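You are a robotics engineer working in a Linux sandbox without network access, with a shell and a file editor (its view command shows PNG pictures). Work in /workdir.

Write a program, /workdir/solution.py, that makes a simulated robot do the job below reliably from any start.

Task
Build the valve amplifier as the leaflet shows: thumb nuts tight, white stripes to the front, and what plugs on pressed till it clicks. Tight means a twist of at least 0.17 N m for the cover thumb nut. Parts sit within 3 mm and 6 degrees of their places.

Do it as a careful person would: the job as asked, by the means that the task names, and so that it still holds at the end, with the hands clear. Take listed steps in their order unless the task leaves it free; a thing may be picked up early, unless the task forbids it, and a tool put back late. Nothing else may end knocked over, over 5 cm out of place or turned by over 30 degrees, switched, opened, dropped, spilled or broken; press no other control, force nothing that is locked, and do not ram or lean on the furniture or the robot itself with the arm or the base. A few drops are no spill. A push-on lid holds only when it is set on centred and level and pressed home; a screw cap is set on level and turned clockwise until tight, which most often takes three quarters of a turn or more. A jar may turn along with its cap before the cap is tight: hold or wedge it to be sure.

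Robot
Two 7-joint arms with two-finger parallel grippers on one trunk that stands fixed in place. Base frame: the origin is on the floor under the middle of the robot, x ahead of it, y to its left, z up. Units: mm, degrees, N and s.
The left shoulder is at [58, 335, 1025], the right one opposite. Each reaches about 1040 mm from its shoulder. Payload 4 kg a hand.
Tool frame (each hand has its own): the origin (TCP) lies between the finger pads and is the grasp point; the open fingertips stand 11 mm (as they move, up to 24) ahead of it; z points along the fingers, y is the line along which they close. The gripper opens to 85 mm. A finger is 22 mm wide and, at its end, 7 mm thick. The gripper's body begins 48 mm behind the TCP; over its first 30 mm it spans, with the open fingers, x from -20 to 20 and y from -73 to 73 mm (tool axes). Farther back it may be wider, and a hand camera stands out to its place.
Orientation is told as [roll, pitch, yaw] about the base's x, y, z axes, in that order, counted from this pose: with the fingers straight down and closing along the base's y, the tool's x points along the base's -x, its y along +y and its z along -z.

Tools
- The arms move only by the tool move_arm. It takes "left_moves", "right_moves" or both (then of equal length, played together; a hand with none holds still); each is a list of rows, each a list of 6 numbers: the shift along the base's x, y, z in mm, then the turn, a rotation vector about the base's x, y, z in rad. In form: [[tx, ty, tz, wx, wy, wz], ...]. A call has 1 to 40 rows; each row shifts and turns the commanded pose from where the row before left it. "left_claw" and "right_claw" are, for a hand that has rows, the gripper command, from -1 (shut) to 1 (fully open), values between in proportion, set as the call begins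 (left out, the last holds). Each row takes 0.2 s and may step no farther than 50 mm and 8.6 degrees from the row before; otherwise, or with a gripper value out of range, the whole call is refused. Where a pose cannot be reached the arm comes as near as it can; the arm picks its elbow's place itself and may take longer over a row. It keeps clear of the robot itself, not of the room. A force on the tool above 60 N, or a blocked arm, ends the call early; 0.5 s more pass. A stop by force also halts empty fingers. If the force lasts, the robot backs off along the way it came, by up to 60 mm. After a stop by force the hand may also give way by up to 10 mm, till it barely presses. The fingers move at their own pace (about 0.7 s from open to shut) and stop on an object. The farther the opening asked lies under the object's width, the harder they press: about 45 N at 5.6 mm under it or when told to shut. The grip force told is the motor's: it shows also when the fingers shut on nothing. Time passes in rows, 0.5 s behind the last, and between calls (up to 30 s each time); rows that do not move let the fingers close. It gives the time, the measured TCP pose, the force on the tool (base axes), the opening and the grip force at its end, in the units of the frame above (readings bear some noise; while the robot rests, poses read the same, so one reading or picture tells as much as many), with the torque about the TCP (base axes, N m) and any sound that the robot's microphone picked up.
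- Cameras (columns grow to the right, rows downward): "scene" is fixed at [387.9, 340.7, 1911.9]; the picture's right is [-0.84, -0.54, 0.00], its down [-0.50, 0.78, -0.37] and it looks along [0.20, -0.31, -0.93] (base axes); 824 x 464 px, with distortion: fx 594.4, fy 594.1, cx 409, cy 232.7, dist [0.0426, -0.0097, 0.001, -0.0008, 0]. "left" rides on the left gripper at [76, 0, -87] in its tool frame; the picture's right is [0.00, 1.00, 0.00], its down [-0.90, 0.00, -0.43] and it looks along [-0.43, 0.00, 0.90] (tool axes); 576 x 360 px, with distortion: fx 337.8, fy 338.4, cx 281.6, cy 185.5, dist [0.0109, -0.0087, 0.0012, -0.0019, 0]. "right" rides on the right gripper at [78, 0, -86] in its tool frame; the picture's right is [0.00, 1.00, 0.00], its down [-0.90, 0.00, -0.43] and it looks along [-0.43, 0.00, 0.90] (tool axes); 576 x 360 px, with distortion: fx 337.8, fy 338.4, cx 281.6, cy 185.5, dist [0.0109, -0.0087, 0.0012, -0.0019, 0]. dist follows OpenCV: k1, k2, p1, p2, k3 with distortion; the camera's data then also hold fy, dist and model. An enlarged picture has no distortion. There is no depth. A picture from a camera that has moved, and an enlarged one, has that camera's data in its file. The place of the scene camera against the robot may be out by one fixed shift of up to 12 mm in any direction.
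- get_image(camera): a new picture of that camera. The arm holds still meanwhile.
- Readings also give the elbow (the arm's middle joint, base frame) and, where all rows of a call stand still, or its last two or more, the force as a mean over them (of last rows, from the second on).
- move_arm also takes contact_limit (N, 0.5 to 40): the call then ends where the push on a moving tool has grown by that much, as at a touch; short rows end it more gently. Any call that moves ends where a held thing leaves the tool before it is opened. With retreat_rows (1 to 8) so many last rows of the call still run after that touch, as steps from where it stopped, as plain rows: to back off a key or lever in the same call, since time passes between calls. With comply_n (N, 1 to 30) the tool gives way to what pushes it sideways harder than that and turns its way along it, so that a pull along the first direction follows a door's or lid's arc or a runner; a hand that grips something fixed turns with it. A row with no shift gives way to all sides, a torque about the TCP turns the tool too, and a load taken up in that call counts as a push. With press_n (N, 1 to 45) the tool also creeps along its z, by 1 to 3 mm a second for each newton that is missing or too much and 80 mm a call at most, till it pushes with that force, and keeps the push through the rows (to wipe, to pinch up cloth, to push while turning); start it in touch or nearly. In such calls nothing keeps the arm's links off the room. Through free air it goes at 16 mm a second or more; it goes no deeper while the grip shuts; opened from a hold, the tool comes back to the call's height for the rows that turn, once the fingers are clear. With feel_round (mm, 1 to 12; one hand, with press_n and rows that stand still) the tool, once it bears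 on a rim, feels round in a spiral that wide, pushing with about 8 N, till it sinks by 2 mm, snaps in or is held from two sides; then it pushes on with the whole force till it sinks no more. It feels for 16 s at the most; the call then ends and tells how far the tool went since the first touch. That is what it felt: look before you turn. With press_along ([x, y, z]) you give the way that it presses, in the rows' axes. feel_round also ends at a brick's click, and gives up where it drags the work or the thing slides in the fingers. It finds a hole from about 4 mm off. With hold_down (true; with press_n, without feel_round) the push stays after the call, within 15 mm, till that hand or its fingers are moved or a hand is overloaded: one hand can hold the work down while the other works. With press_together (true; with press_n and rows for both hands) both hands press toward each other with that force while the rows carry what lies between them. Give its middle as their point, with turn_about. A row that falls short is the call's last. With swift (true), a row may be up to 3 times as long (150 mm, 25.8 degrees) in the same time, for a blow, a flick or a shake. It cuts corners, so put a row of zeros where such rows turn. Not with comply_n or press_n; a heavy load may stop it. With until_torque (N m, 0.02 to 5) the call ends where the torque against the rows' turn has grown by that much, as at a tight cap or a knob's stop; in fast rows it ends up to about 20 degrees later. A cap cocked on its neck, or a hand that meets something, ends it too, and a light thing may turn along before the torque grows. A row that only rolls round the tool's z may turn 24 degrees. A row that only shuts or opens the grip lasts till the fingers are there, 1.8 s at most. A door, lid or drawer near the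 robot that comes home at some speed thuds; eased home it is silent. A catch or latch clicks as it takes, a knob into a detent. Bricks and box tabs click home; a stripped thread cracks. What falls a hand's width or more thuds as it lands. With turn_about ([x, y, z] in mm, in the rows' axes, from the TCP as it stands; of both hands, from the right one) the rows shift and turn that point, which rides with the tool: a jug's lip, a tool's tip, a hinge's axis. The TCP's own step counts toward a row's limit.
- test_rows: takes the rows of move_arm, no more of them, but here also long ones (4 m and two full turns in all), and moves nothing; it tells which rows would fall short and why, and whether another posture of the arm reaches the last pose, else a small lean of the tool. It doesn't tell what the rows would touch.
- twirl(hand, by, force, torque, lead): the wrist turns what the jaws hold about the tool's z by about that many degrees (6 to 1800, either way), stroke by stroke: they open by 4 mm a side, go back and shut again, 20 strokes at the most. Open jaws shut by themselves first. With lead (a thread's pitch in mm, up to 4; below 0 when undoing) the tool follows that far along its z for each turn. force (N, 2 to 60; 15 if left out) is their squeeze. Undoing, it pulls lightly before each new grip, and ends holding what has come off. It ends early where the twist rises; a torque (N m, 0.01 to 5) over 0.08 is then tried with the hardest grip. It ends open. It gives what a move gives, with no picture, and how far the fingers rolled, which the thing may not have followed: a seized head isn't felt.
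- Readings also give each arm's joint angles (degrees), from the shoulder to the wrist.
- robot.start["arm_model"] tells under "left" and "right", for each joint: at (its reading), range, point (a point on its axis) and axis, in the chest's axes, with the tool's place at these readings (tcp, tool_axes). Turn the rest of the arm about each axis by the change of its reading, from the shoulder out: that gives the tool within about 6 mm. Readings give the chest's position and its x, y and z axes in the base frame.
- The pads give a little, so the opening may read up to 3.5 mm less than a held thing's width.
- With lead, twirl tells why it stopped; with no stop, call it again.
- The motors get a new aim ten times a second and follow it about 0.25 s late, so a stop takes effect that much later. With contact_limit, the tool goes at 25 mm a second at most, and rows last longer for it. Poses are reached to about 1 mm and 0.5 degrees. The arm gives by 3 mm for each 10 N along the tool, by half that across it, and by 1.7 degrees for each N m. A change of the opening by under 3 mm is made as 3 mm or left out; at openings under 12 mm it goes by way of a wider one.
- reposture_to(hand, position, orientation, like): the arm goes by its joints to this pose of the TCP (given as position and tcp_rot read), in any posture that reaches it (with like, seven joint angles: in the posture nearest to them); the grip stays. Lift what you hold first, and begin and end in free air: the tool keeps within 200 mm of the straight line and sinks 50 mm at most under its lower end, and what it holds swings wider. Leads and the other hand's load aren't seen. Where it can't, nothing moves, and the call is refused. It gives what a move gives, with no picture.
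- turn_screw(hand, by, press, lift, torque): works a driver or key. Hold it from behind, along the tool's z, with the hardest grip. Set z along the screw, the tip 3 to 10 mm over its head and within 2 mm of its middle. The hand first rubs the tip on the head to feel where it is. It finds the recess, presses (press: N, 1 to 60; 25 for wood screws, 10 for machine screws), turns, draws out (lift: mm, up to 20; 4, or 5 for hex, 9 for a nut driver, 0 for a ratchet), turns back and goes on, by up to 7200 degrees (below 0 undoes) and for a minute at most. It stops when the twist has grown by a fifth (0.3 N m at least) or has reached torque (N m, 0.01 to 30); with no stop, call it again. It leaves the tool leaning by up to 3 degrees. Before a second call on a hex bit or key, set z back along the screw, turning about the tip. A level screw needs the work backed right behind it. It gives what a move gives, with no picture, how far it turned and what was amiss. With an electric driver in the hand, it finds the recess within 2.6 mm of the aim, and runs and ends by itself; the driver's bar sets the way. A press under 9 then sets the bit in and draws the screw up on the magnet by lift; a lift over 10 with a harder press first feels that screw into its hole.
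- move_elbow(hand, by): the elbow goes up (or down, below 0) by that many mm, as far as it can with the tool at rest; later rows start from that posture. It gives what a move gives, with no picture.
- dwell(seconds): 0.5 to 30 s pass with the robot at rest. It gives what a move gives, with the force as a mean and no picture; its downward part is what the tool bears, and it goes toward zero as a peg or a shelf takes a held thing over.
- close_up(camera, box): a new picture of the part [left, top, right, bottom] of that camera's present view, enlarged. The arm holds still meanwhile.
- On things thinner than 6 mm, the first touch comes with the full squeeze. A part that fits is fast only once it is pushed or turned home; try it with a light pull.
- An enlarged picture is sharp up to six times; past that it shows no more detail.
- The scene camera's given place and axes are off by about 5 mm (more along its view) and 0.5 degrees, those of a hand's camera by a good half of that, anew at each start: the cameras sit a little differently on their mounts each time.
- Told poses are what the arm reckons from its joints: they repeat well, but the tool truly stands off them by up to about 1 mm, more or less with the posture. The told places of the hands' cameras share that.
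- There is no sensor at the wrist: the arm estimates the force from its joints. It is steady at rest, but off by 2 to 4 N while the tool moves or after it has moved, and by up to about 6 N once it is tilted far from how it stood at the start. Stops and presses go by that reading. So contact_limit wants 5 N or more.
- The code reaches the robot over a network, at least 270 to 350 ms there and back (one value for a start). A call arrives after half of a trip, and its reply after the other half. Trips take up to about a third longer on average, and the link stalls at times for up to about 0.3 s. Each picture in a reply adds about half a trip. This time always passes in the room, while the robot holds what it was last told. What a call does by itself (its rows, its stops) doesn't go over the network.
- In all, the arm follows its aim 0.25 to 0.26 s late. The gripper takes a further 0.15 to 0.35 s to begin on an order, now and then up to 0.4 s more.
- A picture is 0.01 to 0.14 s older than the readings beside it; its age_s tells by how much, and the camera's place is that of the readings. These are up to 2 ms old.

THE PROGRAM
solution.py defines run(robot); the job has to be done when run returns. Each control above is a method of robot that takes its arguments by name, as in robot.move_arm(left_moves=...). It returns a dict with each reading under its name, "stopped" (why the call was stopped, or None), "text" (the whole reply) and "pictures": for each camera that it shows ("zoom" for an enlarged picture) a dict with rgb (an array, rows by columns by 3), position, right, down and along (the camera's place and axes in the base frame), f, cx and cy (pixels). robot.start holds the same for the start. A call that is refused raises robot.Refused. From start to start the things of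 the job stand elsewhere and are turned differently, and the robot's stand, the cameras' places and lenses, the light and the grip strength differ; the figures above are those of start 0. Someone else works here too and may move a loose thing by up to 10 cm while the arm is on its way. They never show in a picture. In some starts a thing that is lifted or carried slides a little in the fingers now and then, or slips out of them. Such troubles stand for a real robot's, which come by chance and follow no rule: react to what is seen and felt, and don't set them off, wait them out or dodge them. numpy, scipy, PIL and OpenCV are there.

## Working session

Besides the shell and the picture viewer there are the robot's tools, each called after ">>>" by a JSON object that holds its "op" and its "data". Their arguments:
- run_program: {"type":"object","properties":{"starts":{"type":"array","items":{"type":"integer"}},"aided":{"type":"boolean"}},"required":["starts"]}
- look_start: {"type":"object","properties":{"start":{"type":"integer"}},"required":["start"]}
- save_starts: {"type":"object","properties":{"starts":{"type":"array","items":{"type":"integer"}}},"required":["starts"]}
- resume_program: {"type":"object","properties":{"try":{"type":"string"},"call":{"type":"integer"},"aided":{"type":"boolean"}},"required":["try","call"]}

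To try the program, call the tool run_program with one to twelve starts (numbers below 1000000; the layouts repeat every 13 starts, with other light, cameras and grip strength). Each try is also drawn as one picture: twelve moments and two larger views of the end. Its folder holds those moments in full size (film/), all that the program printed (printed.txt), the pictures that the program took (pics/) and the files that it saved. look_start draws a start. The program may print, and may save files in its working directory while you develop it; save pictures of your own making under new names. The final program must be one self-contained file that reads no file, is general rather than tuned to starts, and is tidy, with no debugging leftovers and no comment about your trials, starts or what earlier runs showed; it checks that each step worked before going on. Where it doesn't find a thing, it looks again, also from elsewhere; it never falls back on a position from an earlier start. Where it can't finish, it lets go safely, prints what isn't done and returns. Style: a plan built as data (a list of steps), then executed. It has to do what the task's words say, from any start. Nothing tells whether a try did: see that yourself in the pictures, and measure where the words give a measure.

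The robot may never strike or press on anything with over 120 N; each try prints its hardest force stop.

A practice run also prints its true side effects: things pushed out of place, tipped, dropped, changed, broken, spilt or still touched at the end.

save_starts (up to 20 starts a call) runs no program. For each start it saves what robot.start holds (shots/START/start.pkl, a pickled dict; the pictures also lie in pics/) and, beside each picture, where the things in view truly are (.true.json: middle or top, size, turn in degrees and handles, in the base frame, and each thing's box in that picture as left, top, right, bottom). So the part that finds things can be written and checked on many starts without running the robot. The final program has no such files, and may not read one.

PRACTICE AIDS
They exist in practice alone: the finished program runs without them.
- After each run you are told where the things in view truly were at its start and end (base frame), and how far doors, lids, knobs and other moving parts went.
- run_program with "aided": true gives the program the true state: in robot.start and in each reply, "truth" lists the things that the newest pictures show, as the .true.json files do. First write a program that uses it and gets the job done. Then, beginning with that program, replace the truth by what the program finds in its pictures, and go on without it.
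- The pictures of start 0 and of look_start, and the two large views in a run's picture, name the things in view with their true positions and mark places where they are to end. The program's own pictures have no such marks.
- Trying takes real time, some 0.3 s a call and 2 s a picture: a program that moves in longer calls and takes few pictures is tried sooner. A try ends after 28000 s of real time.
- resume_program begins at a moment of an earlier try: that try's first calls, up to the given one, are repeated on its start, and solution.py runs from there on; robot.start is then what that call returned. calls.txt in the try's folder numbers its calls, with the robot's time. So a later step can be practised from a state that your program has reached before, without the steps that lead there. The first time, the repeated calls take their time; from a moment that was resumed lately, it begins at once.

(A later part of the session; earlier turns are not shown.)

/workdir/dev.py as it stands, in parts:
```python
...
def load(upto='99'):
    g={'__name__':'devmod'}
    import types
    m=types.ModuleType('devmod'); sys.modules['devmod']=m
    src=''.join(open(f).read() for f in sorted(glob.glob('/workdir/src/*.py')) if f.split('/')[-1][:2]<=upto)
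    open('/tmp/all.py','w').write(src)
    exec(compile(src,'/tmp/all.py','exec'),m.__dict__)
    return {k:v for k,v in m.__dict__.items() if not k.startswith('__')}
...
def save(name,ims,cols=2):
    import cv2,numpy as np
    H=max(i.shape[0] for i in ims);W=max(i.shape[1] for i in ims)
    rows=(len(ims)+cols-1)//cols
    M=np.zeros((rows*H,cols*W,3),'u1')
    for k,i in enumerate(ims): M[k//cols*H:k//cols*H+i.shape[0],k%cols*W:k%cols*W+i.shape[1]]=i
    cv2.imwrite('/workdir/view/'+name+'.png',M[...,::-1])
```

```bash
cd /workdir && cat src/10_geom.py src/20_shape.py src/30_parts.py
```

```text
import functools
import itertools
from dataclasses import dataclass, field

import cv2
import numpy as np
from scipy import ndimage
from scipy.spatial.transform import Rotation

# ---------------------------------------------------------------------------
# Poses: 4 x 4 matrices, in mm and degrees
# ---------------------------------------------------------------------------

X, Y, Z = np.eye(3)


def unit(v):
    v = np.asarray(v, float)
    return v / np.maximum(np.linalg.norm(v, axis=-1, keepdims=True), 1e-12)


def pose(rotation=None, position=(0, 0, 0)):
    T = np.eye(4)
    if rotation is not None:
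        T[:3, :3] = rotation
    T[:3, 3] = position
    return T


def shift(*offset):
    return pose(None, offset[0] if len(offset) == 1 else offset)


def turn(axis, degrees, about=(0, 0, 0)):
    R = cv2.Rodrigues(unit(axis) * np.radians(degrees))[0]
    return pose(R, about - R @ about)


def twist(step, about):
    """The motion of a shift step[:3] and a rotation vector step[3:] about a point."""
    R = cv2.Rodrigues(np.asarray(step[3:], float))[0]
    return pose(R, about - R @ about + step[:3])


def inverse(T):
    return pose(T[:3, :3].T, -T[:3, :3].T @ T[:3, 3])


def apply(T, points):
    return np.asarray(points, float) @ T[:3, :3].T + T[:3, 3]


def rotvec(R):
    return Rotation.from_matrix(R).as_rotvec()


def angle_between(A, B):
    return np.degrees(np.linalg.norm(rotvec(A[:3, :3] @ B[:3, :3].T)))


def distance(A, B):
    return np.linalg.norm(A[:3, 3] - B[:3, 3])


def wrap(degrees, period=360):
    return (degrees + period / 2) % period - period / 2


def heading(v):
    return np.degrees(np.arctan2(v[1], v[0]))


def lean(T):
    """How far the z axis of a pose is off the upright."""
    return np.degrees(np.arccos(np.clip(T[2, 2], -1, 1)))


# ---------------------------------------------------------------------------
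# Shapes: turned profiles, boxes and painted marks
# ---------------------------------------------------------------------------

# Each material's colour in an evenly exposed picture.
COLOURS = {
    "mat": (168, 142, 102), "table": (180, 100, 68), "plate": (232, 218, 150), "wall": (150, 135, 80),
    "cheek": (120, 72, 48), "china": (250, 246, 235), "china side": (205, 195, 175), "hole": (25, 22, 18),
    "groove": (70, 62, 52), "mark": (215, 65, 60), "iron": (58, 56, 54), "winding": (175, 75, 25),
    "steel": (190, 185, 170), "green top": (78, 118, 98), "green": (36, 66, 54), "brass": (205, 165, 60),
    "brass side": (150, 105, 35), "orange": (230, 125, 50), "black": (36, 33, 30), "stripe": (225, 222, 212),
    "blue": (35, 70, 170), "lid": (215, 212, 205), "red": (170, 35, 30), "brown": (78, 38, 22),
    "glass": (90, 80, 65), "mirror": (90, 95, 102), "wood top": (225, 190, 125), "wood": (165, 125, 70),
    "finger": (45, 44, 44),
}
MATERIAL = {name: index for index, name in enumerate(COLOURS)}
PALETTE = np.array(list(COLOURS.values()), float)
SHINY = np.array([name in ("steel", "mirror", "glass", "finger", "lid") for name in COLOURS])


class Shape:
    """A solid in its own frame, which can be traced by rays and gives its edges.

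    lathes: ((x, y), profile); a profile is r, z, material, r, z, ... and runs upward on the outside.
    boxes: (low corner, high corner, side material, top material).
    marks: thin boxes of paint, as (low corner, high corner, material).
    """

    def __init__(self, lathes=(), boxes=(), marks=()):
        self.lathes, self.boxes, self.marks = list(lathes), list(boxes), list(marks)
        bands = [(*centre, *profile[i:i + 2], *profile[i + 3:i + 5], MATERIAL[profile[i + 2]])
                 for centre, profile in self.lathes for i in range(0, len(profile) - 2, 3)]
        self.bands = np.array(bands, float).reshape(-1, 7)
        blocks = self.boxes + [(low, high, paint, paint) for low, high, paint in self.marks]
        self.blocks = np.array([(*low, *high, MATERIAL[side], MATERIAL[top])
                                for low, high, side, top in blocks], float).reshape(-1, 8)
        x, y, r0, z0, r1, z1, _ = self.bands.T
        r = np.maximum(r0, r1)
        self.low = np.vstack([np.c_[x - r, y - r, np.minimum(z0, z1)], self.blocks[:, :3]]).min(0)
        self.high = np.vstack([np.c_[x + r, y + r, np.maximum(z0, z1)], self.blocks[:, 3:6]]).max(0)
        self.middle = (self.low + self.high) / 2
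        self.radius = np.linalg.norm(self.high - self.low) / 2
        self.drums = self._drums()

    def _drums(self):
        """Upright cylinders (x, y, r, bottom, top) that enclose the turned parts."""
        drums = []
        for x, y, r0, z0, r1, z1, _ in self.bands:
            if z1 > z0:
                r = max(r0, r1)
                if drums and drums[-1][:2] == [x, y] and abs(drums[-1][2] - r) < 1.5 and drums[-1][4] >= z0:
                    drums[-1][2], drums[-1][4] = max(drums[-1][2], r), z1
                else:
                    drums.append([x, y, r, z0, z1])
        return np.array(drums, float).reshape(-1, 5)

    def gap(self, points):
        """The distance from each point to the solid, below zero inside it."""
        p = points[:, None, :]
        x, y, r, bottom, top = self.drums.T
        outside = np.stack([np.hypot(p[..., 0] - x, p[..., 1] - y) - r,
                            np.maximum(bottom - p[..., 2], p[..., 2] - top)], -1)
        boxes = self.blocks[:len(self.boxes)]
        gaps = [np.linalg.norm(np.maximum(d, 0), axis=-1) + np.minimum(d.max(-1), 0)
                for d in (outside, np.maximum(boxes[:, :3] - p, p - boxes[:, 3:6]))]
        return np.hstack(gaps).min(1)

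    def trace(self, eye, rays):
        """The distance along each ray to the surface (inf for a miss), and the material there."""
        d = np.where(np.abs(rays) < 1e-9, 1e-9, rays)[:, None, :]
        depths, materials = [], []
        with np.errstate(all="ignore"):
            if len(self.bands):
                x, y, r0, z0, r1, z1, material = self.bands.T
                ox, oy, dx, dy, dz = eye[0] - x, eye[1] - y, d[..., 0], d[..., 1], d[..., 2]
                flat = z1 == z0
                slope = (r1 - r0) / np.where(flat, 1, z1 - z0)
                r_eye = r0 + slope * (eye[2] - z0)
                a = dx * dx + dy * dy - (slope * dz) ** 2
                b = ox * dx + oy * dy - r_eye * slope * dz
                root = np.sqrt(b * b - a * (ox * ox + oy * oy - r_eye ** 2))
                t = (-b - np.sign(z1 - z0) * root) / a
                z = eye[2] + t * dz
                on_cone = (z - z0) * (z - z1) <= 0
                t_flat = (z0 - eye[2]) / dz
                r = np.hypot(ox + t_flat * dx, oy + t_flat * dy)
                t = np.where(flat, t_flat, t)
                hit = np.where(flat, (r - r0) * (r - r1) <= 0, on_cone) & (t > 0)
                depths.append(np.where(hit, t, np.inf))
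                materials.append(np.broadcast_to(material, t.shape))
            if len(self.blocks):
                t0, t1 = (self.blocks[:, :3] - eye) / d, (self.blocks[:, 3:6] - eye) / d
                enter = np.minimum(t0, t1)
                t = enter.max(-1)
                depths.append(np.where((t <= np.maximum(t0, t1).min(-1)) & (t > 0), t, np.inf))
                materials.append(np.where(enter[..., 2] == t, self.blocks[:, 7], self.blocks[:, 6]))
        depths, materials = np.hstack(depths), np.hstack(materials)
        first = np.arange(len(rays)), depths.argmin(1)
        return depths[first], materials[first].astype(int)

    def edges(self, eye, spacing):
        """Points on the creases and on the outline as seen from the eye, with their tangents."""
        points, tangents = [], []

        def along(length):
            count = max(1, int(round(length / spacing)))
            return (np.arange(count) + 0.5) / count

        for x, y, r in {(x, y, (r, z)) for x, y, r0, z0, r1, z1, _ in self.bands
                        for r, z in ((r0, z0), (r1, z1)) if r > 0}:
            r, z = r
            a = 2 * np.pi * along(max(2 * np.pi * r, 12 * spacing))
            points.append(np.c_[x + r * np.cos(a), y + r * np.sin(a), z + 0 * a])
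            tangents.append(np.c_[-np.sin(a), np.cos(a), 0 * a])
        for x, y, r0, z0, r1, z1, _ in self.bands:
            if z1 - z0 < 1.5:
                continue
            s = along(np.hypot(r1 - r0, z1 - z0))
            r, z, slope = r0 + s * (r1 - r0), z0 + s * (z1 - z0), (r1 - r0) / (z1 - z0)
            cosine = (r0 + slope * (eye[2] - z0)) / max(np.hypot(eye[0] - x, eye[1] - y), 1e-6)
            if abs(cosine) < 1:
                for a in np.arctan2(eye[1] - y, eye[0] - x) + np.array([-1, 1]) * np.arccos(cosine):
                    points.append(np.c_[x + r * np.cos(a), y + r * np.sin(a), z])
                    tangents.append(np.tile(unit([slope * np.cos(a), slope * np.sin(a), 1]), (len(s), 1)))
        for block in self.blocks:
            low, size = block[:3], block[3:6] - block[:3]
            for axis, corner in itertools.product(range(3), itertools.product((0, 1), repeat=2)):
                across = np.insert(np.array(corner, float), axis, 0)
                if size[axis] > 1 and not np.any((size < 1) & (across == 1)):
                    direction = np.eye(3)[axis]
                    points.append(low + size * (across + np.outer(along(size[axis]), direction)))
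                    tangents.append(np.tile(direction, (len(points[-1]), 1)))
        return np.vstack(points), np.vstack(tangents)


@dataclass(eq=False)
class Body:
    """A shape at a pose in the base frame."""
    shape: Shape
    pose: np.ndarray

    @property
    def middle(self):
        return apply(self.pose, self.shape.middle)

    def gap(self, points):
        return self.shape.gap(apply(inverse(self.pose), points))


def trace(bodies, eye, rays):
    """For each ray: the distance to the first body met, its material and its number (-1 for none)."""
    depth, material, owner = np.full(len(rays), np.inf), np.full(len(rays), -1), np.full(len(rays), -1)
    for number, body in enumerate(bodies):
        to_middle = body.middle - eye
        near = np.flatnonzero(to_middle @ to_middle - (rays @ to_middle) ** 2 < body.shape.radius ** 2)
        if len(near):
            t, m = body.shape.trace(apply(inverse(body.pose), eye), rays[near] @ body.pose[:3, :3])
            closer = t < depth[near]
            depth[near[closer]], material[near[closer]], owner[near[closer]] = t[closer], m[closer], number
    return depth, material, owner


# ---------------------------------------------------------------------------
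# The kit. Each part has its origin in the face that it sits on, z up and its stripe toward -y.
# The chassis has its origin in the middle of its plate, and its front toward -y.
# ---------------------------------------------------------------------------

PLATE_HEIGHT = 50.0
MAT_THICKNESS = 11.0
SOCKET_HEIGHT = 12.0
RING_HEIGHT = 15.0
STUD_TOP = 61.0

FILTER_SOCKETS = [(-52, 62), (52, 62)]
RECTIFIER_SOCKETS = [(0, -12)]
POWER_SOCKETS = [(-122, -12), (-61, -12), (61, -12), (122, -12)]
DRIVER_SOCKETS = [(-122, -74), (122, -74)]
SOCKETS = FILTER_SOCKETS + RECTIFIER_SOCKETS + POWER_SOCKETS + DRIVER_SOCKETS
STUDS = [(-118, 62), (118, 62)]
FUSE_HOLDER = (0, 62)
SHAFTS = [(-58, -72), (0, -72), (58, -72)]

CHASSIS = Shape(
    lathes=[(c, (16.5, 0, "china side", 16.5, 12, "china", 10.3, 12, "groove", 0, 12)) for c in SOCKETS]
    + [(FUSE_HOLDER, (8.6, 0, "black", 8.6, 22.5, "iron", 4.7, 22.5, "hole", 0, 22.5))]
    + [(c, (3, 43.5, "steel", 3, 60, "steel", 2, STUD_TOP, "steel", 0, STUD_TOP)) for c in STUDS]
    + [(c, (5.7, 0, "steel", 5.7, 2, "steel", 2.9, 2, "steel", 2.9, 15.5, "steel", 2, 16.5, "steel", 0, 16.5))
       for c in SHAFTS],
    boxes=[((-149.7, -104.7, -PLATE_HEIGHT), (149.7, 104.7, 0), "wall", "plate"),
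           ((149.7, -106, -PLATE_HEIGHT), (162, 106, 0.3), "cheek", "cheek"),
           ((-162, -106, -PLATE_HEIGHT), (-149.7, 106, 0.3), "cheek", "cheek")]
    + [((x - 22.5, y - 22.5, 0), (x + 22.5, y + 22.5, 43.5), "iron", "iron") for x, y in STUDS],
    marks=[((x - 1, y - 15.7, 12), (x + 1, y - 11.7, 12.05), "mark") for x, y in SOCKETS])

SPIGOT = (0, -12, "black", 4, -12, "black", 4, -9.5, "glass", 9.5, -9.5, "glass", 9.5, 0)


def valve(paint, radius, height):
    dome = [(radius, height - 13), (0.84 * radius, height - 6.5), (0.5 * radius, height - 2), (0.1 * radius, height)]
    profile = (*SPIGOT, paint, 15.3, 0, paint, 15.3, 20, "glass", min(radius, 14), 20, "glass", radius, 30, "glass",
               *dome[0], "mirror", *dome[1], "mirror", *dome[2], "mirror", *dome[3], "mirror", 0, height)
    return Shape([((0, 0), profile)], marks=[((-2, -15.4, 1), (2, -15.3, 19.5), "stripe")])


RECTIFIER, POWER_VALVE, DRIVER = valve("black", 18, 91), valve("brown", 14, 77), valve("red", 13, 57)
CAPACITOR = Shape([((0, 0), (*SPIGOT, "black", 15.3, 0, "black", 15.3, 20, "blue", 14.9, 20.2, "blue", 14.9, 57,
                             "blue", 13.3, 59, "blue", 12, 59, "lid", 0, 59))],
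                  marks=[((-2, -15.4, 1), (2, -15.3, 55), "stripe")])
COVER = Shape([((0, 0), (4.5, 49.05, "hole", 0, 49.05))], [((-28.1, -28.1, 0), (28.1, 28.1, 49), "green", "green top")])
NUT = Shape([((0, 0), (0, 0, "hole", 3.3, 0, "brass", 7, 0, "brass side", 7, 5, "brass", 12, 5, "brass side", 12, 14,
                       "brass", 3.3, 14, "hole", 0, 14))])
FUSE = Shape([((0, 0), (0, -20, "steel", 3.2, -20, "steel", 3.2, 0, "orange", 9, 0, "orange", 9, 13,
                        "orange", 8, 14, "orange", 0, 14))])
KNOB = Shape([((0, 0), (0, 0, "hole", 4, 0, "black", 13, 0, "black", 13, 17.8, "black", 12, 18.8, "iron", 0, 18.8))],
             marks=[((-1.1, -13.1, 1.2), (1.1, -13, 17.8), "stripe"), ((-1.1, -12, 18.8), (1.1, -1.5, 18.85), "stripe")])
RING = Shape([((0, 0), (18, 0, "wood", 18, RING_HEIGHT, "wood top", 11, RING_HEIGHT, "wood", 11, 0))])
FUSE_STAND = Shape([((0, 0), (12, 0, "wood", 12, 22, "wood top", 4.5, 22, "hole", 0, 22))])


def fingertip(width):
    """How far the fingertips stand ahead of the TCP at this opening."""
    return np.sqrt(57.15 ** 2 - (width / 2 - 5.7) ** 2) - 32.6


@functools.lru_cache(maxsize=None)
def gripper(width):
    """The hand and its wrist in the tool frame, at an opening in whole mm."""
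    half, tip, shut = width / 2, fingertip(width), 1 - width / 85
    knuckle = np.array([half + 7, tip - 45])
    corner = np.array([half + 25, tip - 51])
    links = [((12.7, -77.6), knuckle, 19.5, 5), (knuckle, corner, 13.5, 2),
             (corner, (62 - 4 * shut, 26 * shut - 90), 13.5, 4), ((62 - 4 * shut, 26 * shut - 90), (40, -85), 8, 2)]
    side = [((-11, half, tip - 38), (11, half + 7, tip)), ((-7.5, half + 7, tip - 45), (7.5, half + 13, tip - 6))]
    for start, end, depth, count in links:
        side += [((-depth, y - 6, z - 6), (depth, y + 6, z + 6)) for y, z in np.linspace(start, end, count + 1)]
    boxes = side + [((low[0], -high[1], low[2]), (high[0], -low[1], high[2])) for low, high in side]
    boxes += [((-15, -20, -62), (15, 20, -49)), ((-15, -33, -74), (15, 33, -62)), ((-20, -43, -100), (20, 43, -74)),
              ((-53, -17, -121), (-28, 17, -83)), ((67, -13, -116), (99, 13, -83)), ((38, -6, -126), (70, 6, -103)),
              ((30, -49, -170), (79, 49, -136))]
    barrel = (0, -370, "finger", 62, -370, "finger", 62, -255, "finger", 38, -255, "finger", 38, -98, "finger", 0, -98)
    return Shape([((0, 0), barrel)], [(low, high, "finger", "finger") for low, high in boxes])
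```

```bash
cd /workdir && cat src/40_view.py src/50_arm.py src/55_hand.py dev.py
```

```text
# ---------------------------------------------------------------------------
# Pictures, and fitting a shape to its edges in them
# ---------------------------------------------------------------------------

class View:
    """A picture without distortion, and the pose of its camera (x right, y down, z ahead)."""

    def __init__(self, picture, correction=np.eye(4)):
        u, _, vt = np.linalg.svd(np.c_[picture["right"], picture["down"], picture["along"]])
        self.told = pose(u @ vt, picture["position"])
        self.pose = self.told @ correction
        self.f, self.centre = picture["f"], np.array([picture["cx"], picture["cy"]])
        self.rgb = cv2.GaussianBlur(np.asarray(picture["rgb"], np.float32), (0, 0), 0.7)
        self.size = np.array(self.rgb.shape[1::-1])

    @property
    def eye(self):
        return self.pose[:3, 3]

    def project(self, points):
        p = (np.asarray(points, float) - self.eye) @ self.pose[:3, :3]
        return p[..., :2] / np.maximum(p[..., 2:], 1e-3) * self.f + self.centre

    def rays(self, pixels):
        p = (np.asarray(pixels, float) - self.centre) / self.f
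        return unit(np.concatenate([p, np.ones_like(p[..., :1])], -1) @ self.pose[:3, :3].T)

    def grain(self, points):
        """The size of a pixel in mm at these points."""
        return (np.asarray(points, float) - self.eye) @ self.pose[:3, 2] / self.f

    def shows(self, pixels, margin=2):
        return np.all((pixels >= margin) & (pixels <= self.size - 1 - margin), axis=-1)

    def sample(self, pixels, image=None):
        image = self.rgb if image is None else image
        flat = np.asarray(pixels, np.float32).reshape(-1, 2)
        padded = np.resize(flat, (-(-len(flat) // 1024), 1024, 2))
        values = cv2.remap(image, padded, None, cv2.INTER_LINEAR, borderMode=cv2.BORDER_REPLICATE)
        return values.reshape(-1, *image.shape[2:])[:len(flat)].reshape(*pixels.shape[:-1], *image.shape[2:])


class Outline:
    """The edges of a body that a view should show, with the change of colour expected across each."""

    def __init__(self, view, body, others, spacing):
        self.view = view
        local, tangents = body.shape.edges(apply(inverse(body.pose), view.eye), spacing)
        points = apply(body.pose, local)
        keep = view.shows(view.project(points), 4) & (view.grain(points) > 0)
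        self.local, self.tangents = local[keep], tangents[keep]
        points, pixels, normals = self.at(body.pose)
        grain, reach = view.grain(points), np.linalg.norm(points - view.eye, axis=1)
        beside = normals * np.maximum(0.3 / grain, 1.0)[:, None]
        (d0, m0, o0), (d1, m1, o1) = (trace([body, *others], view.eye, view.rays(pixels + side * beside))
                                      for side in (-1, 1))
        slack = 2.5 + 3 * grain
        own = ((o0 == 0) & (np.abs(d0 - reach) < slack + 2)) | ((o1 == 0) & (np.abs(d1 - reach) < slack + 2))
        hidden = ((o0 != 0) & (d0 < reach - 2)) | ((o1 != 0) & (d1 < reach - 2)) | (np.minimum(d0, d1) < reach - slack - 3)
        step = PALETTE[m1] - PALETTE[m0]
        vague = SHINY[m0] | SHINY[m1] | (m0 < 0) | (m1 < 0)
        clear = (m0 != m1) & (vague | (np.linalg.norm(step, axis=1) > 30))
        keep = own & ~hidden & clear & (m0 != MATERIAL["glass"]) & (m1 != MATERIAL["glass"])
        self.local, self.tangents = self.local[keep], self.tangents[keep]
        self.step, self.vague, self.sides = unit(step[keep]), vague[keep], np.c_[m0, m1][keep]

    def at(self, T):
        """The edge points with the body at this pose, their pixels and their normals in the picture."""
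        points = apply(T, self.local)
        pixels = self.view.project(points)
        along = unit(self.view.project(points + 0.1 * self.tangents @ T[:3, :3].T) - pixels)
        return points, pixels, np.c_[-along[:, 1], along[:, 0]]

    def responses(self, T, reach):
        """How much the picture looks like each edge, at offsets (mm) across it."""
        points, pixels, normals = self.at(T)
        grain = self.view.grain(points)
        pitch = max(np.median(grain) * 0.7, reach / 25)
        count = int(np.ceil(reach / pitch)) + 3
        offsets = np.arange(-count, count + 1) * pitch
        spots = pixels[:, None] + normals[:, None] * (offsets / grain[:, None])[..., None]
        along = np.c_[normals[:, 1], -normals[:, 0]][:, None]
        colours = sum(self.view.sample(spots + k * along) for k in (-1.5, 0, 1.5)) / 3
        change = (colours[:, 4:] - colours[:, :-4] + colours[:, 3:-1] - colours[:, 1:-3]) / 1.5
        signed = np.maximum(np.einsum("ijk,ik->ij", change, self.step), 0)
        response = np.where(self.vague[:, None], 0.7 * np.linalg.norm(change, axis=2), signed)
        return offsets[2:-2], response * self.view.shows(spots[:, 2:-2])

    def measure(self, T, reach):
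        """For each edge point: the offset (mm) of the likeliest edge nearby, and its weight."""
        offsets, response = self.responses(T, reach)
        inner = response[:, 1:-1]
        peak = (inner >= response[:, :-2]) & (inner > response[:, 2:])
        merit = peak * inner / (inner + 60) * np.exp(-0.5 * (offsets[1:-1] / reach) ** 2)
        rows, best = np.arange(len(response)), merit.argmax(1) + 1
        before, here, after = (response[rows, best + k] for k in (-1, 0, 1))
        fraction = np.clip(0.5 * (after - before) / np.maximum(2 * here - before - after, 1e-6), -0.5, 0.5)
        weight = np.clip((here - 6) / 20, 0, 1) * (merit.max(1) > 0)
        return offsets[best] + fraction * (offsets[1] - offsets[0]), weight

    def jacobian(self, T, about):
        """How each edge point moves across its edge (mm) with a shift, and a turn about a point."""
        points, pixels, normals = self.at(T)
        slant = -np.sum(normals * (pixels - self.view.centre), axis=1) / self.view.f
        across = np.c_[normals, slant] @ self.view.pose[:3, :3].T
        return np.c_[across, np.cross(points - about, across)]


@dataclass
class Fit:
    pose: np.ndarray
    support: float = 0.0  # the share of the expected edges that were seen
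    count: int = 0  # how many edge points were seen
    information: np.ndarray = None  # inverse covariance of the pose, about the shape's middle


def belief(shifts, turns, axes=np.eye(3)):
    """The inverse covariance of a pose with these deviations (mm, degrees) along and about the axes."""
    frame = np.kron(np.eye(2), axes)
    return frame @ np.diag(1 / np.r_[np.broadcast_to(shifts, 3), np.radians(np.broadcast_to(turns, 3))] ** 2) @ frame.T


def fit_edges(views, body, prior, others=(), reaches=(3, 2, 1, 0.6), spacing=2.0):
    """Moves a body till its edges lie on those of the pictures. others(view) may hide it or lie behind."""
    T, start = body.pose, body.pose
    about = body.middle
    fit = Fit(T)
    for reach in reaches:
        outlines = [Outline(view, Body(body.shape, T), others(view) if others else (), spacing) for view in views]
        outlines = [outline for outline in outlines if len(outline.local) > 3]
        if not outlines:
            return Fit(T)
        for _ in range(2):
            rows, offsets, weights, noise = [], [], [], []
            for outline in outlines:
                grain = np.median(outline.view.grain(apply(T, outline.local)))
                offset, weight = outline.measure(T, max(reach, 1.5 * grain))
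                rows.append(outline.jacobian(T, about))
                offsets.append(offset)
                weights.append(weight)
                noise.append(np.full(len(offset), max(0.15, 0.5 * grain)))
            J, offsets, weights, noise = np.vstack(rows), *map(np.concatenate, (offsets, weights, noise))
            moved = T @ inverse(start)
            so_far = np.r_[apply(moved, about) - about, rotvec(moved[:3, :3])]
            step = np.zeros(6)
            for scale in (reach, reach / 2, reach / 3, reach / 4):
                misfit = (offsets - J @ step) / np.maximum(scale, noise)
                w = weights / (1 + misfit ** 2) ** 2 / (3 * np.maximum(noise, scale / 2)) ** 2
                information = J.T @ (J * w[:, None])
                step = np.linalg.solve(information + prior, J.T @ (w * offsets) - prior @ so_far)
            T = twist(step, about) @ T
        seen = weights * (np.abs(offsets - J @ step) < 3 * noise)
        fit = Fit(T, seen.sum() / len(seen), int(seen.sum()), information)
    return fit


# ---------------------------------------------------------------------------
# The arms' kinematics
# ---------------------------------------------------------------------------

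FINGERS_DOWN = np.diag([-1.0, 1.0, -1.0])


def tool_pose(position, yaw=0.0, tilt=0.0):
    """Fingers down, then tilted so that the wrist comes over to the camera's side, then turned."""
    return shift(position) @ turn(Z, yaw) @ turn(Y, -tilt) @ pose(FINGERS_DOWN)


def blend(A, B, long_way=False, step=45.0, step_angle=8.2):
    """Evenly spaced poses from A (left out) to B."""
    w = rotvec(B[:3, :3] @ A[:3, :3].T)
    swing = np.zeros(3)
    if long_way:
        swing = -np.sign(w[2]) * 2 * np.pi * Z
    count = max(1, int(np.ceil(max(distance(A, B) / step, np.degrees(np.linalg.norm(w + swing)) / step_angle))))
    return [pose(cv2.Rodrigues(s * swing)[0] @ cv2.Rodrigues(s * w)[0] @ A[:3, :3], A[:3, 3] + s * (B[:3, 3] - A[:3, 3]))
            for s in np.arange(1, count + 1) / count]


def euler_zyz(R):
    """Both sets of z-y-z angles (degrees) of these rotations, along a new first axis."""
    a = np.stack([np.arctan2(R[..., 1, 2], R[..., 0, 2]), np.arccos(np.clip(R[..., 2, 2], -1, 1)),
                  np.arctan2(R[..., 2, 1], -R[..., 2, 0])], -1)
    return np.degrees(np.stack([a, a * [1, -1, 1] + [np.pi, 0, np.pi]]))


class Kinematics:
    """A seven-joint arm: ball shoulder, elbow, ball wrist."""

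    def __init__(self, model, chest):
        self.points, self.axes = apply(chest, model["point"]), np.array(model["axis"]) @ chest[:3, :3].T
        self.tool = chest @ pose(np.transpose(model["tool_axes"]), model["tcp"])
        for i in reversed(range(7)):  # undo the joints, which leaves the arm stretched upward
            back = turn(self.axes[i], -model["at"][i], self.points[i])
            self.points[i + 1:] = apply(back, self.points[i + 1:])
            self.axes[i + 1:] = self.axes[i + 1:] @ back[:3, :3].T
            self.tool = back @ self.tool
        self.signs = np.sign(self.axes.sum(1))
        self.limits = np.array(model["range"], float)
        self.shoulder = self.points[1]
        self.upper, self.fore, self.hand = np.diff([*self.points[[1, 3, 5], 2], self.tool[2, 3]])

    def forward(self, q):
        """The tool's pose, the Jacobian (mm and rad per rad) and the elbow at these joint angles."""
        T, points, axes = np.eye(4), np.zeros((7, 3)), np.zeros((7, 3))
        for i in range(7):
            points[i], axes[i] = apply(T, self.points[i]), T[:3, :3] @ self.axes[i]
            T = T @ turn(self.axes[i], q[i], self.points[i])
        T = T @ self.tool
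        return T, np.vstack([np.cross(axes, T[:3, 3] - points).T, axes.T]), points[3]

    def ease(self, q, elbow):
        """How far (degrees) a posture is from joint stops, a straight elbow or wrist, and the table."""
        stops = np.minimum(q - self.limits[:, 0], self.limits[:, 1] - q).min(-1)
        return np.minimum.reduce([stops, q[..., 3] - 12, np.abs(q[..., 5]) - 4, (elbow[..., 2] - 1020) / 5])

    def follow(self, q, path):
        """The joint angles at the end of a path that is followed with the least motion, and the least ease."""
        q, least = np.array(q, float), np.inf
        weights = np.r_[1, 1, 1, 300, 300, 300]
        for goal in path:
            for _ in range(6):
                T, J, elbow = self.forward(q)
                error = weights * np.r_[goal[:3, 3] - T[:3, 3], rotvec(goal[:3, :3] @ T[:3, :3].T)]
                if np.linalg.norm(error) < 1.5:
                    break
                J = J * weights[:, None]
                q += np.degrees(J.T @ np.linalg.solve(J @ J.T + 100 * np.eye(6), error))
            else:
                return q, -90.0
            least = min(least, self.ease(q, elbow))
        return q, least

    def postures(self, goals):
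        """For each goal: joint angles for a range of elbow places and both wrist flips, and their ease."""
        goals = np.asarray(goals)
        to_wrist = goals[:, :3, 3] - self.hand * goals[:, :3, 2] - self.shoulder
        span = np.linalg.norm(to_wrist, axis=1)[:, None, None]
        line = unit(to_wrist)[:, None]
        side = unit(np.cross(Z, line))
        swivel = np.radians(np.arange(-84, 85, 12))[:, None]
        out = np.cross(line, side) * np.cos(swivel) + side * np.sin(swivel)
        cosine = np.clip((span ** 2 + self.upper ** 2 - self.fore ** 2) / (2 * span * self.upper), -1, 1)
        upper = line * cosine + out * np.sqrt(1 - cosine ** 2)
        fore = unit(to_wrist[:, None] - self.upper * upper)
        hinge = np.cross(out, line)
        frame = [np.stack([np.cross(hinge, link), hinge, link], -1) for link in (upper, fore)]
        bend = np.degrees(np.arccos(np.clip(np.sum(upper * fore, -1), -1, 1)))[..., None]
        wrist = euler_zyz(frame[1].swapaxes(-1, -2) @ (goals[:, :3, :3] @ self.tool[:3, :3].T)[:, None])
        trunk = np.concatenate([euler_zyz(frame[0])[0], bend], -1)
        q = wrap(np.concatenate([np.stack([trunk, trunk]), wrist], -1) * self.signs)
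        return q, self.ease(q, np.stack([self.shoulder + self.upper * upper] * 2))


# ---------------------------------------------------------------------------
# One hand: its readings, its moves and its camera
# ---------------------------------------------------------------------------

class Trouble(Exception):
    """A step did not go as it should; it may be tried again."""


class Link:
    """The robot, with its newest readings."""

    def __init__(self, robot):
        self.robot, self.readings = robot, dict(robot.start)

    def call(self, name, **arguments):
        try:
            reply = getattr(self.robot, name)(**arguments)
        except self.robot.Refused as refusal:
            raise Trouble(f"{name} was refused: {refusal}") from refusal
        self.readings.update(reply)
        return reply

    def close_up(self, camera, lens, points, correction):
        """An enlarged picture that holds these points. lens is the camera's whole view from where it is now."""
        pixels = lens.project(points)
        middle = (pixels.min(0) + pixels.max(0)) / 2
        half = lens.size / 2 * np.clip((np.ptp(pixels, axis=0) / lens.size).max(), 1 / 6, 1)
        middle = np.clip(middle, half, lens.size - half)
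        box = np.round(np.r_[middle - half, middle + half]).astype(int).tolist()
        return View(self.call("close_up", camera=camera, box=box)["pictures"]["zoom"], correction)


class Hand:
    def __init__(self, link, name):
        self.link, self.name = link, name
        start = link.robot.start
        self.side = 1 if name == "left" else -1
        self.arm = Kinematics(start["arm_model"][name], pose(np.transpose(start["chest axes"]), start["chest position"]))
        self.lens = View(start["pictures"][name])
        self.told_mount = inverse(self.pose) @ self.lens.told
        self.correction = np.eye(4)  # from the camera's told pose to its true one

    def reading(self, what):
        return np.array(self.link.readings[f"{self.name}_{what}"], float)

    @property
    def pose(self):
        R = Rotation.from_euler("xyz", self.reading("tcp_rot"), degrees=True).as_matrix()
        return pose(R @ FINGERS_DOWN, self.reading("position"))

    @property
    def width(self):
        return float(self.reading("width"))

    @property
    def mount(self):
        return self.told_mount @ self.correction

    def body(self):
        return Body(gripper(int(round(np.clip(self.width, 0, 85)))), self.pose)

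    def follow(self, path, width=None, **options):
        """Moves through these poses, one a row; the fingers set out for the width as it begins."""
        poses = [self.pose, *path]
        rows = [np.r_[B[:3, 3] - A[:3, 3], rotvec(B[:3, :3] @ A[:3, :3].T)].tolist() for A, B in zip(poses, path)]
        if width is not None:
            options[f"{self.name}_claw"] = float(np.clip(width / 42.5 - 1, -1, 1))
        for first in range(0, len(rows), 40):
            reply = self.link.call("move_arm", **{f"{self.name}_moves": rows[first:first + 40]}, **options)
            if reply["stopped"]:
                break
        return reply

    def move(self, *goals, step=45.0, **options):
        """Moves in straight lines through the goals."""
        path = [T for A, B in zip((self.pose, *goals), goals) for T in blend(A, B, step=step)]
        return self.follow(path, **options)

    def grip(self, width):
        return self.follow([self.pose], width=width)

    def picture(self, points):
        self.lens.pose = self.pose @ self.mount
        return self.link.close_up(self.name, self.lens, points, self.correction)
import glob,pickle,sys,time
def load(upto='99'):
    g={'__name__':'devmod'}
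    import types
    m=types.ModuleType('devmod'); sys.modules['devmod']=m
    src=''.join(open(f).read() for f in sorted(glob.glob('/workdir/src/*.py')) if f.split('/')[-1][:2]<=upto)
    open('/tmp/all.py','w').write(src)
    exec(compile(src,'/tmp/all.py','exec'),m.__dict__)
    return {k:v for k,v in m.__dict__.items() if not k.startswith('__')}
def overlay(G,view,bodies,others=(),S=2,spacing=1.5,fine=True):
    import cv2,numpy as np
    im=cv2.resize(np.clip(view.rgb,0,255).astype('u1'),None,fx=S,fy=S,interpolation=cv2.INTER_CUBIC)
    for b in bodies:
        o=G['Outline'](view,b,[x for x in others if x is not b],spacing)
        if len(o.local)<2: continue
        P,px,n=o.at(b.pose); off,w=o.measure(b.pose,1.0); g=view.grain(P)
        for p,nn,f,ww,gg in zip(px,n,off,w,g):
            ok=ww>0.3 and abs(f)<max(.45,1.5*gg)
            cv2.circle(im,tuple(((p+.5)*S*16-8).astype(int)),16,(0,255,0) if ok else (255,0,255),-1,cv2.LINE_AA,4)
    return im
def save(name,ims,cols=2):
    import cv2,numpy as np
    H=max(i.shape[0] for i in ims);W=max(i.shape[1] for i in ims)
    rows=(len(ims)+cols-1)//cols
    M=np.zeros((rows*H,cols*W,3),'u1')
    for k,i in enumerate(ims): M[k//cols*H:k//cols*H+i.shape[0],k%cols*W:k%cols*W+i.shape[1]]=i
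    cv2.imwrite('/workdir/view/'+name+'.png',M[...,::-1])
```

View /workdir/start0/pics/000_scene.png

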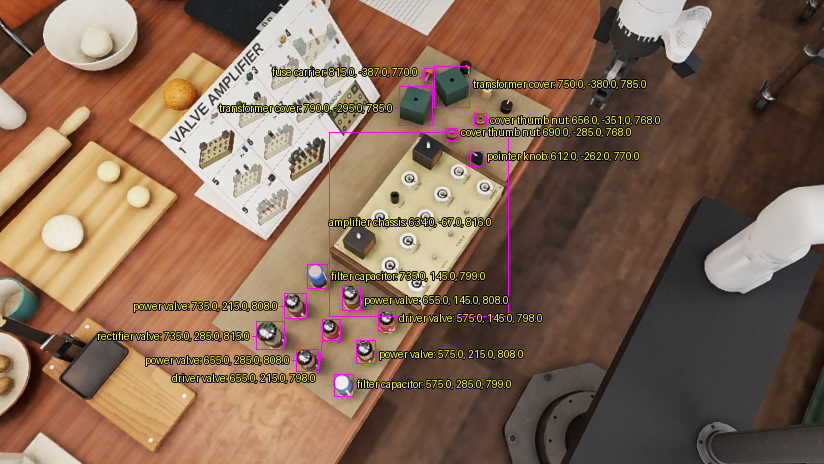

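```bash
cd /workdir && cat e1.py && cat ba.py && cat t4.py && ls shots/1 shots/1/* runs runs/009_start1 && python3 -c "
import json;d=json.load(open([f for f in __import__('glob').glob('shots/1/**/*scene*.true.json',recursive=True)][0]));print(json.dumps(d)[:5000])"
```

```text
import pickle
def ball(X,r): return np.asarray(X,float)+np.vstack([np.eye(3),-np.eye(3)])*r
def run(robot):
    link=Link(robot); H={n:Hand(link,n) for n in ('left','right')}
    D=[]
    def look(tag,h,X,dist,yaw,tilt,r):
        T=tool_pose((0,0,0),yaw,tilt); c=T@h.mount
        T[:3,3]=np.asarray(X)-dist*c[:3,2]-c[:3,3]
        opts=[(h.arm.follow(h.reading('joint angles'),p)[1],p) for p in (blend(h.pose,T),blend(h.pose,T,True))]
        e,p=opts[0] if opts[0][0]>2 else opts[1]
        if e<2: print('skip',tag,h.name,yaw,tilt,[o[0] for o in opts]); return
        h.follow(p)
        rr=link.call('close_up',camera=h.name,box=r)
        D.append(dict(tag=tag,hand=h.name,pic=rr['pictures']['zoom'],pose=h.pose,joints=h.reading('joint angles')))
        print(tag,h.name,yaw,tilt,round(e),(h.pose[:3,3]-T[:3,3]).round(1),round(angle_between(h.pose,T),2),h.reading('joint angles'))
    def box(hf): return [int(281-hf*1.6),185-hf,int(281+hf*1.6),185+hf]
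    for n,o in (('right','left'),('left','right')):
        h=H[n]; H[o].move(tool_pose((380,H[o].side*520,1080)))
        s=h.side
        for X,dist,yaw,tilt in (([670,-20-s*-40,810],250,0,0),([680,-20,810],260,0,25),([660,-20+s*60,810],250,-60,0),([650,-20+s*60,810],250,-100,-15),([640,-20+s*60,810],250,-140,-20),([630,-20+s*70,810],230,-179,-25),([650,-20+s*60,810],230,-230,-20),([660,-20+s*60,810],250,-280,0)):
            look('chassis',h,X,dist,yaw,tilt,box(110))
        if n=='right':
            for yaw,tilt in ((-280,0),(-200,-20),(-90,0),(0,0)):
                look('knob',h,[539,-320,770],220,yaw,tilt,box(35))
                look('nut',h,[690,-303,770],220,yaw,tilt,box(35))
            look('fuse',h,[813,-491,759],220,0,10,box(40)); look('fuse',h,[813,-491,759],220,-40,35,box(40));look('stand',h,[665,-395,770],240,0,20,box(70));look('stand',h,[665,-395,770],240,-70,0,box(70))
        else:
            for yaw,tilt in ((-280,0),(-200,-15),(-90,0),(-30,0),(0,25)):
                look('cap',h,[575,335,800],260,yaw,tilt,box(60))
                look('driver',h,[575,195,800],260,yaw,tilt,box(60))
            look('power',h,[575,265,810],260,0,35,box(60));look('power',h,[575,265,810],260,-60,20,box(60));look('rect',h,[735,335,820],260,-60,30,box(70));look('rect',h,[735,335,820],260,0,10,box(70))
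    h=H['left']; T=h.pose
    for d in (0.2,0.2,0.5,-0.5,1,-1,2,-2,0,0):
        A=h.pose; h.move(shift(d,0,0)@A); print(d,(h.pose[:3,3]-A[:3,3]).round(1),(h.pose[:3,3]-T[:3,3]).round(1),h.reading('force'))
    pickle.dump(D,open('cal.pkl','wb'))
from dev import *
G=load(); globals().update(G)
from scipy.spatial import cKDTree
def ba(make,P,free,views,hands,T,mounts,others,reaches,poseprior,mountsig=(3,.4),viewsig=(.5,.1),spacing=3,verbose=True):
    P=dict(P); n=len(free); V=len(views); loc=[np.zeros(6) for _ in views]
    for reach in reaches:
        S=make(P); Sp=[make({**P,k:P[k]+.2}) for k in free]
        N=n+6+12+6*V; H=np.zeros((N,N)); g=np.zeros(N); sup=[]
        about=apply(T,S.middle)
        for i,v in enumerate(views):
            v.pose=v.told@twist(mounts[hands[i]],np.zeros(3))
            Ti=twist(loc[i],about)@T
            o=Outline(v,Body(S,Ti),others(v),spacing)
            if len(o.local)<4: sup.append(0); continue
            gr=np.median(v.grain(apply(Ti,o.local)))
            off,w=o.measure(Ti,max(reach,1.5*gr)); J6=o.jacobian(Ti,about)
            J=np.zeros((len(off),N)); eye=apply(inverse(Ti),v.eye)
            for k,s in enumerate(Sp):
                q,t=s.edges(eye,.3)
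                tr=cKDTree(np.c_[q,np.abs(t)*2]); j=tr.query(np.c_[o.local,np.abs(o.tangents)*2])[1]
                d=q[j]-o.local; d-=t[j]*np.sum(d*t[j],1)[:,None]
                J[:,k]=np.sum((d@Ti[:3,:3].T)*J6[:,:3],1)/.2
            J[:,n:n+6]=J6; Je=o.jacobian(Ti,v.eye); R=v.pose[:3,:3]; h=n+6+6*(hands[i]=='right')
            J[:,h:h+3]=-Je[:,:3]@R; J[:,h+3:h+6]=-Je[:,3:]@R; J[:,n+18+6*i:n+24+6*i]=J6
            W=w/(1+(off/max(reach/2,.5*gr))**2)**2/max(.3,gr)**2
            H+=J.T@(J*W[:,None]); g+=J.T@(W*off); sup.append(np.mean(w*(np.abs(off)<max(.4,gr))))
        H[:n,:n]+=np.eye(n)/3**2; H[n:n+6,n:n+6]+=poseprior
        for hn,h in (('left',n+6),('right',n+12)):
            B=belief(*mountsig); H[h:h+6,h:h+6]+=B; g[h:h+6]-=B@mounts[hn]
        for i in range(V):
            h=n+18+6*i; B=belief(*viewsig); H[h:h+6,h:h+6]+=B; g[h:h+6]-=B@loc[i]
        s=np.linalg.solve(H,g)
        for k,name in enumerate(free): P[name]+=s[k]
        T=twist(s[n:n+6],about)@T; mounts['left']=mounts['left']+s[n+6:n+12]; mounts['right']=mounts['right']+s[n+12:n+18]
        for i in range(V): loc[i]=loc[i]+s[n+18+6*i:n+24+6*i]
    sd=np.sqrt(np.diag(np.linalg.inv(H)))
    if verbose:
        print({k:f'{P[k]:.2f}~{sd[i]:.2f}' for i,k in enumerate(free)}); print(T[:3,3].round(2),heading(T[:3,0]).round(2),lean(T).round(2),np.round(sup,2))
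    return P,T,loc
from ba import *
D=pickle.load(open('runs/009_start1/cal.pkl','rb'))+[d for d in pickle.load(open('runs/007_start1/cal.pkl','rb')) if d['tag']=='chassis']
mounts=pickle.load(open('data/mounts1.pkl','rb'))
ground=Body(Shape(boxes=[((520,-400,750),(850,380,761),'mat','mat')]),np.eye(4))
T0=shift(700,-20,811)@turn(Z,-90)
for h in ('left','right'):
    A=[];b=[];rec=[]
    for d in D:
        if d['tag']!='chassis' or d['hand']!=h: continue
        v=View(d['pic'],twist(mounts[h],np.zeros(3)))
        gp=Body(gripper(85),d['pose'] if not isinstance(d['pose'],tuple) else pose(d['pose'][1],d['pose'][0]))
        f=max([fit_edges([v],Body(CHASSIS,shift(dx,dy,0)@T0),belief(10,2),lambda v:[ground,gp],reaches=(4,3,2,1,.6),spacing=3) for dx,dy in ((0,0),(4,0),(-4,0),(0,4),(0,-4))],key=lambda f:f.support)
        # camera true pose if the chassis is at T0
        corr=inverse(v.told)@T0@inverse(f.pose)@v.pose
        print(h,round(f.support,2),'yaw',round(heading(-gp.pose[:3,0])),'tilt',round(lean(gp.pose@pose(FINGERS_DOWN))),np.array(d['joints']).round(0),'corr',corr[:3,3].round(2),np.degrees(rotvec(corr[:3,:3])).round(2),'chassis',(f.pose[:3,3]-T0[:3,3]).round(2))
shots/1/start.pkl

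runs:
002_start8
003_start1
004_start1
005_start7
006_start7
007_start1
008_start1
009_start1

runs/009_start1:
cal.pkl
calls.txt
film
film.png
pics
printed.txt
solution.py

shots/1:
pics
start.pkl

shots/1/pics:
000_left.json
000_left.png
000_left.true.json
000_right.json
000_right.png
000_right.true.json
000_scene.json
000_scene.png
000_scene.true.json
{"time_s": 0.0, "things": [{"name": "amplifier chassis", "centre": [700.0, -20.0, 816.0], "size": [324.0, 214.0, 111.0], "yaw": -90.0, "tilt": 0, "foot_top_z": [761.0, 872.0], "box": [332, 114, 542, 314]}, {"name": "transformer cover", "centre": [745.0, -277.0, 785.0], "size": [56.0, 56.0, 49.0], "yaw": -58.0, "tilt": 0, "foot_top_z": [761.0, 810.0], "box": [538, 268, 579, 309]}, {"name": "transformer cover", "centre": [784.0, -387.0, 785.0], "size": [56.0, 56.0, 49.0], "yaw": -73.0, "tilt": 0, "foot_top_z": [761.0, 810.0], "box": [595, 292, 646, 338]}, {"name": "rectifier valve", "centre": [735.0, 335.0, 815.0], "size": [36.0, 36.0, 103.0], "yaw": -65.0, "tilt": 0, "foot_top_z": [764.0, 867.0], "box": [299, 54, 322, 91]}, {"name": "power valve", "centre": [575.0, 265.0, 808.0], "size": [31.0, 31.0, 89.0], "yaw": -120.0, "tilt": 0, "foot_top_z": [764.0, 853.0], "box": [266, 141, 289, 170]}, {"name": "power valve", "centre": [655.0, 335.0, 808.0], "size": [31.0, 31.0, 89.0], "yaw": -80.0, "tilt": 0, "foot_top_z": [764.0, 853.0], "box": [270, 87, 293, 119]}, {"name": "power valve", "centre": [655.0, 195.0, 808.0], "size": [31.0, 31.0, 89.0], "yaw": -50.0, "tilt": 0, "foot_top_z": [764.0, 853.0], "box": [325, 136, 344, 165]}, {"name": "power valve", "centre": [735.0, 265.0, 808.0], "size": [31.0, 31.0, 89.0], "yaw": -105.0, "tilt": 0, "foot_top_z": [764.0, 853.0], "box": [328, 82, 347, 114]}, {"name": "driver valve", "centre":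 [575.0, 195.0, 798.0], "size": [31.0, 31.0, 69.0], "yaw": -125.0, "tilt": 0, "foot_top_z": [764.0, 833.0], "box": [295, 170, 315, 193]}, {"name": "driver valve", "centre": [655.0, 265.0, 798.0], "size": [31.0, 31.0, 69.0], "yaw": -70.0, "tilt": 0, "foot_top_z": [764.0, 833.0], "box": [300, 116, 318, 141]}, {"name": "filter capacitor", "centre": [735.0, 195.0, 799.0], "size": [31.0, 31.0, 71.0], "yaw": -60.0, "tilt": 0, "foot_top_z": [764.0, 835.0], "box": [356, 108, 373, 137]}, {"name": "filter capacitor", "centre": [575.0, 335.0, 799.0], "size": [31.0, 31.0, 71.0], "yaw": -115.0, "tilt": 0, "foot_top_z": [764.0, 835.0], "box": [239, 118, 263, 146]}, {"name": "cover thumb nut", "centre": [690.0, -235.0, 768.0], "size": [24.0, 24.0, 14.0], "yaw": -90.0, "tilt": 0, "foot_top_z": [761.0, 775.0], "box": [511, 289, 526, 304]}, {"name": "cover thumb nut", "centre": [690.0, -303.0, 768.0], "size": [24.0, 24.0, 14.0], "yaw": -90.0, "tilt": 0, "foot_top_z": [761.0, 775.0], "box": [539, 314, 555, 330]}, {"name": "fuse carrier", "centre": [813.0, -491.0, 759.0], "size": [18.0, 18.0, 34.0], "yaw": 154.0, "tilt": 90, "foot_top_z": [748.0, 770.0], "box": [665, 335, 681, 356]}, {"name": "pointer knob", "centre": [539.0, -320.0, 770.0], "size": [26.0, 26.0, 19.0], "yaw": -92.0, "tilt": 0, "foot_top_z": [761.0, 780.0], "box": [492, 384, 508, 401]}]}
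```

```bash
cd /workdir && cat > t5.py <<'EOF'
from dev import *
G=load(); globals().update(G)
D=pickle.load(open('runs/009_start1/cal.pkl','rb'))
print([(i,d['tag'],d['hand']) for i,d in enumerate(D)])
save('parts1',[d['pic']['rgb'] for d in D if d['tag'] in('knob','nut','fuse','stand')],3)
save('parts2',[d['pic']['rgb'] for d in D if d['tag'] in('cap','driver','power','rect')],3)
EOF
python3 t5.py
```

```text
[(0, 'chassis', 'right'), (1, 'chassis', 'right'), (2, 'chassis', 'right'), (3, 'chassis', 'right'), (4, 'chassis', 'right'), (5, 'chassis', 'right'), (6, 'chassis', 'right'), (7, 'chassis', 'right'), (8, 'knob', 'right'), (9, 'nut', 'right'), (10, 'knob', 'right'), (11, 'nut', 'right'), (12, 'knob', 'right'), (13, 'nut', 'right'), (14, 'knob', 'right'), (15, 'nut', 'right'), (16, 'fuse', 'right'), (17, 'stand', 'right'), (18, 'stand', 'right'), (19, 'chassis', 'left'), (20, 'chassis', 'left'), (21, 'chassis', 'left'), (22, 'chassis', 'left'), (23, 'cap', 'left'), (24, 'driver', 'left'), (25, 'cap', 'left'), (26, 'driver', 'left'), (27, 'cap', 'left'), (28, 'driver', 'left'), (29, 'cap', 'left'), (30, 'driver', 'left'), (31, 'cap', 'left'), (32, 'power', 'left'), (33, 'rect', 'left'), (34, 'rect', 'left')]
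```

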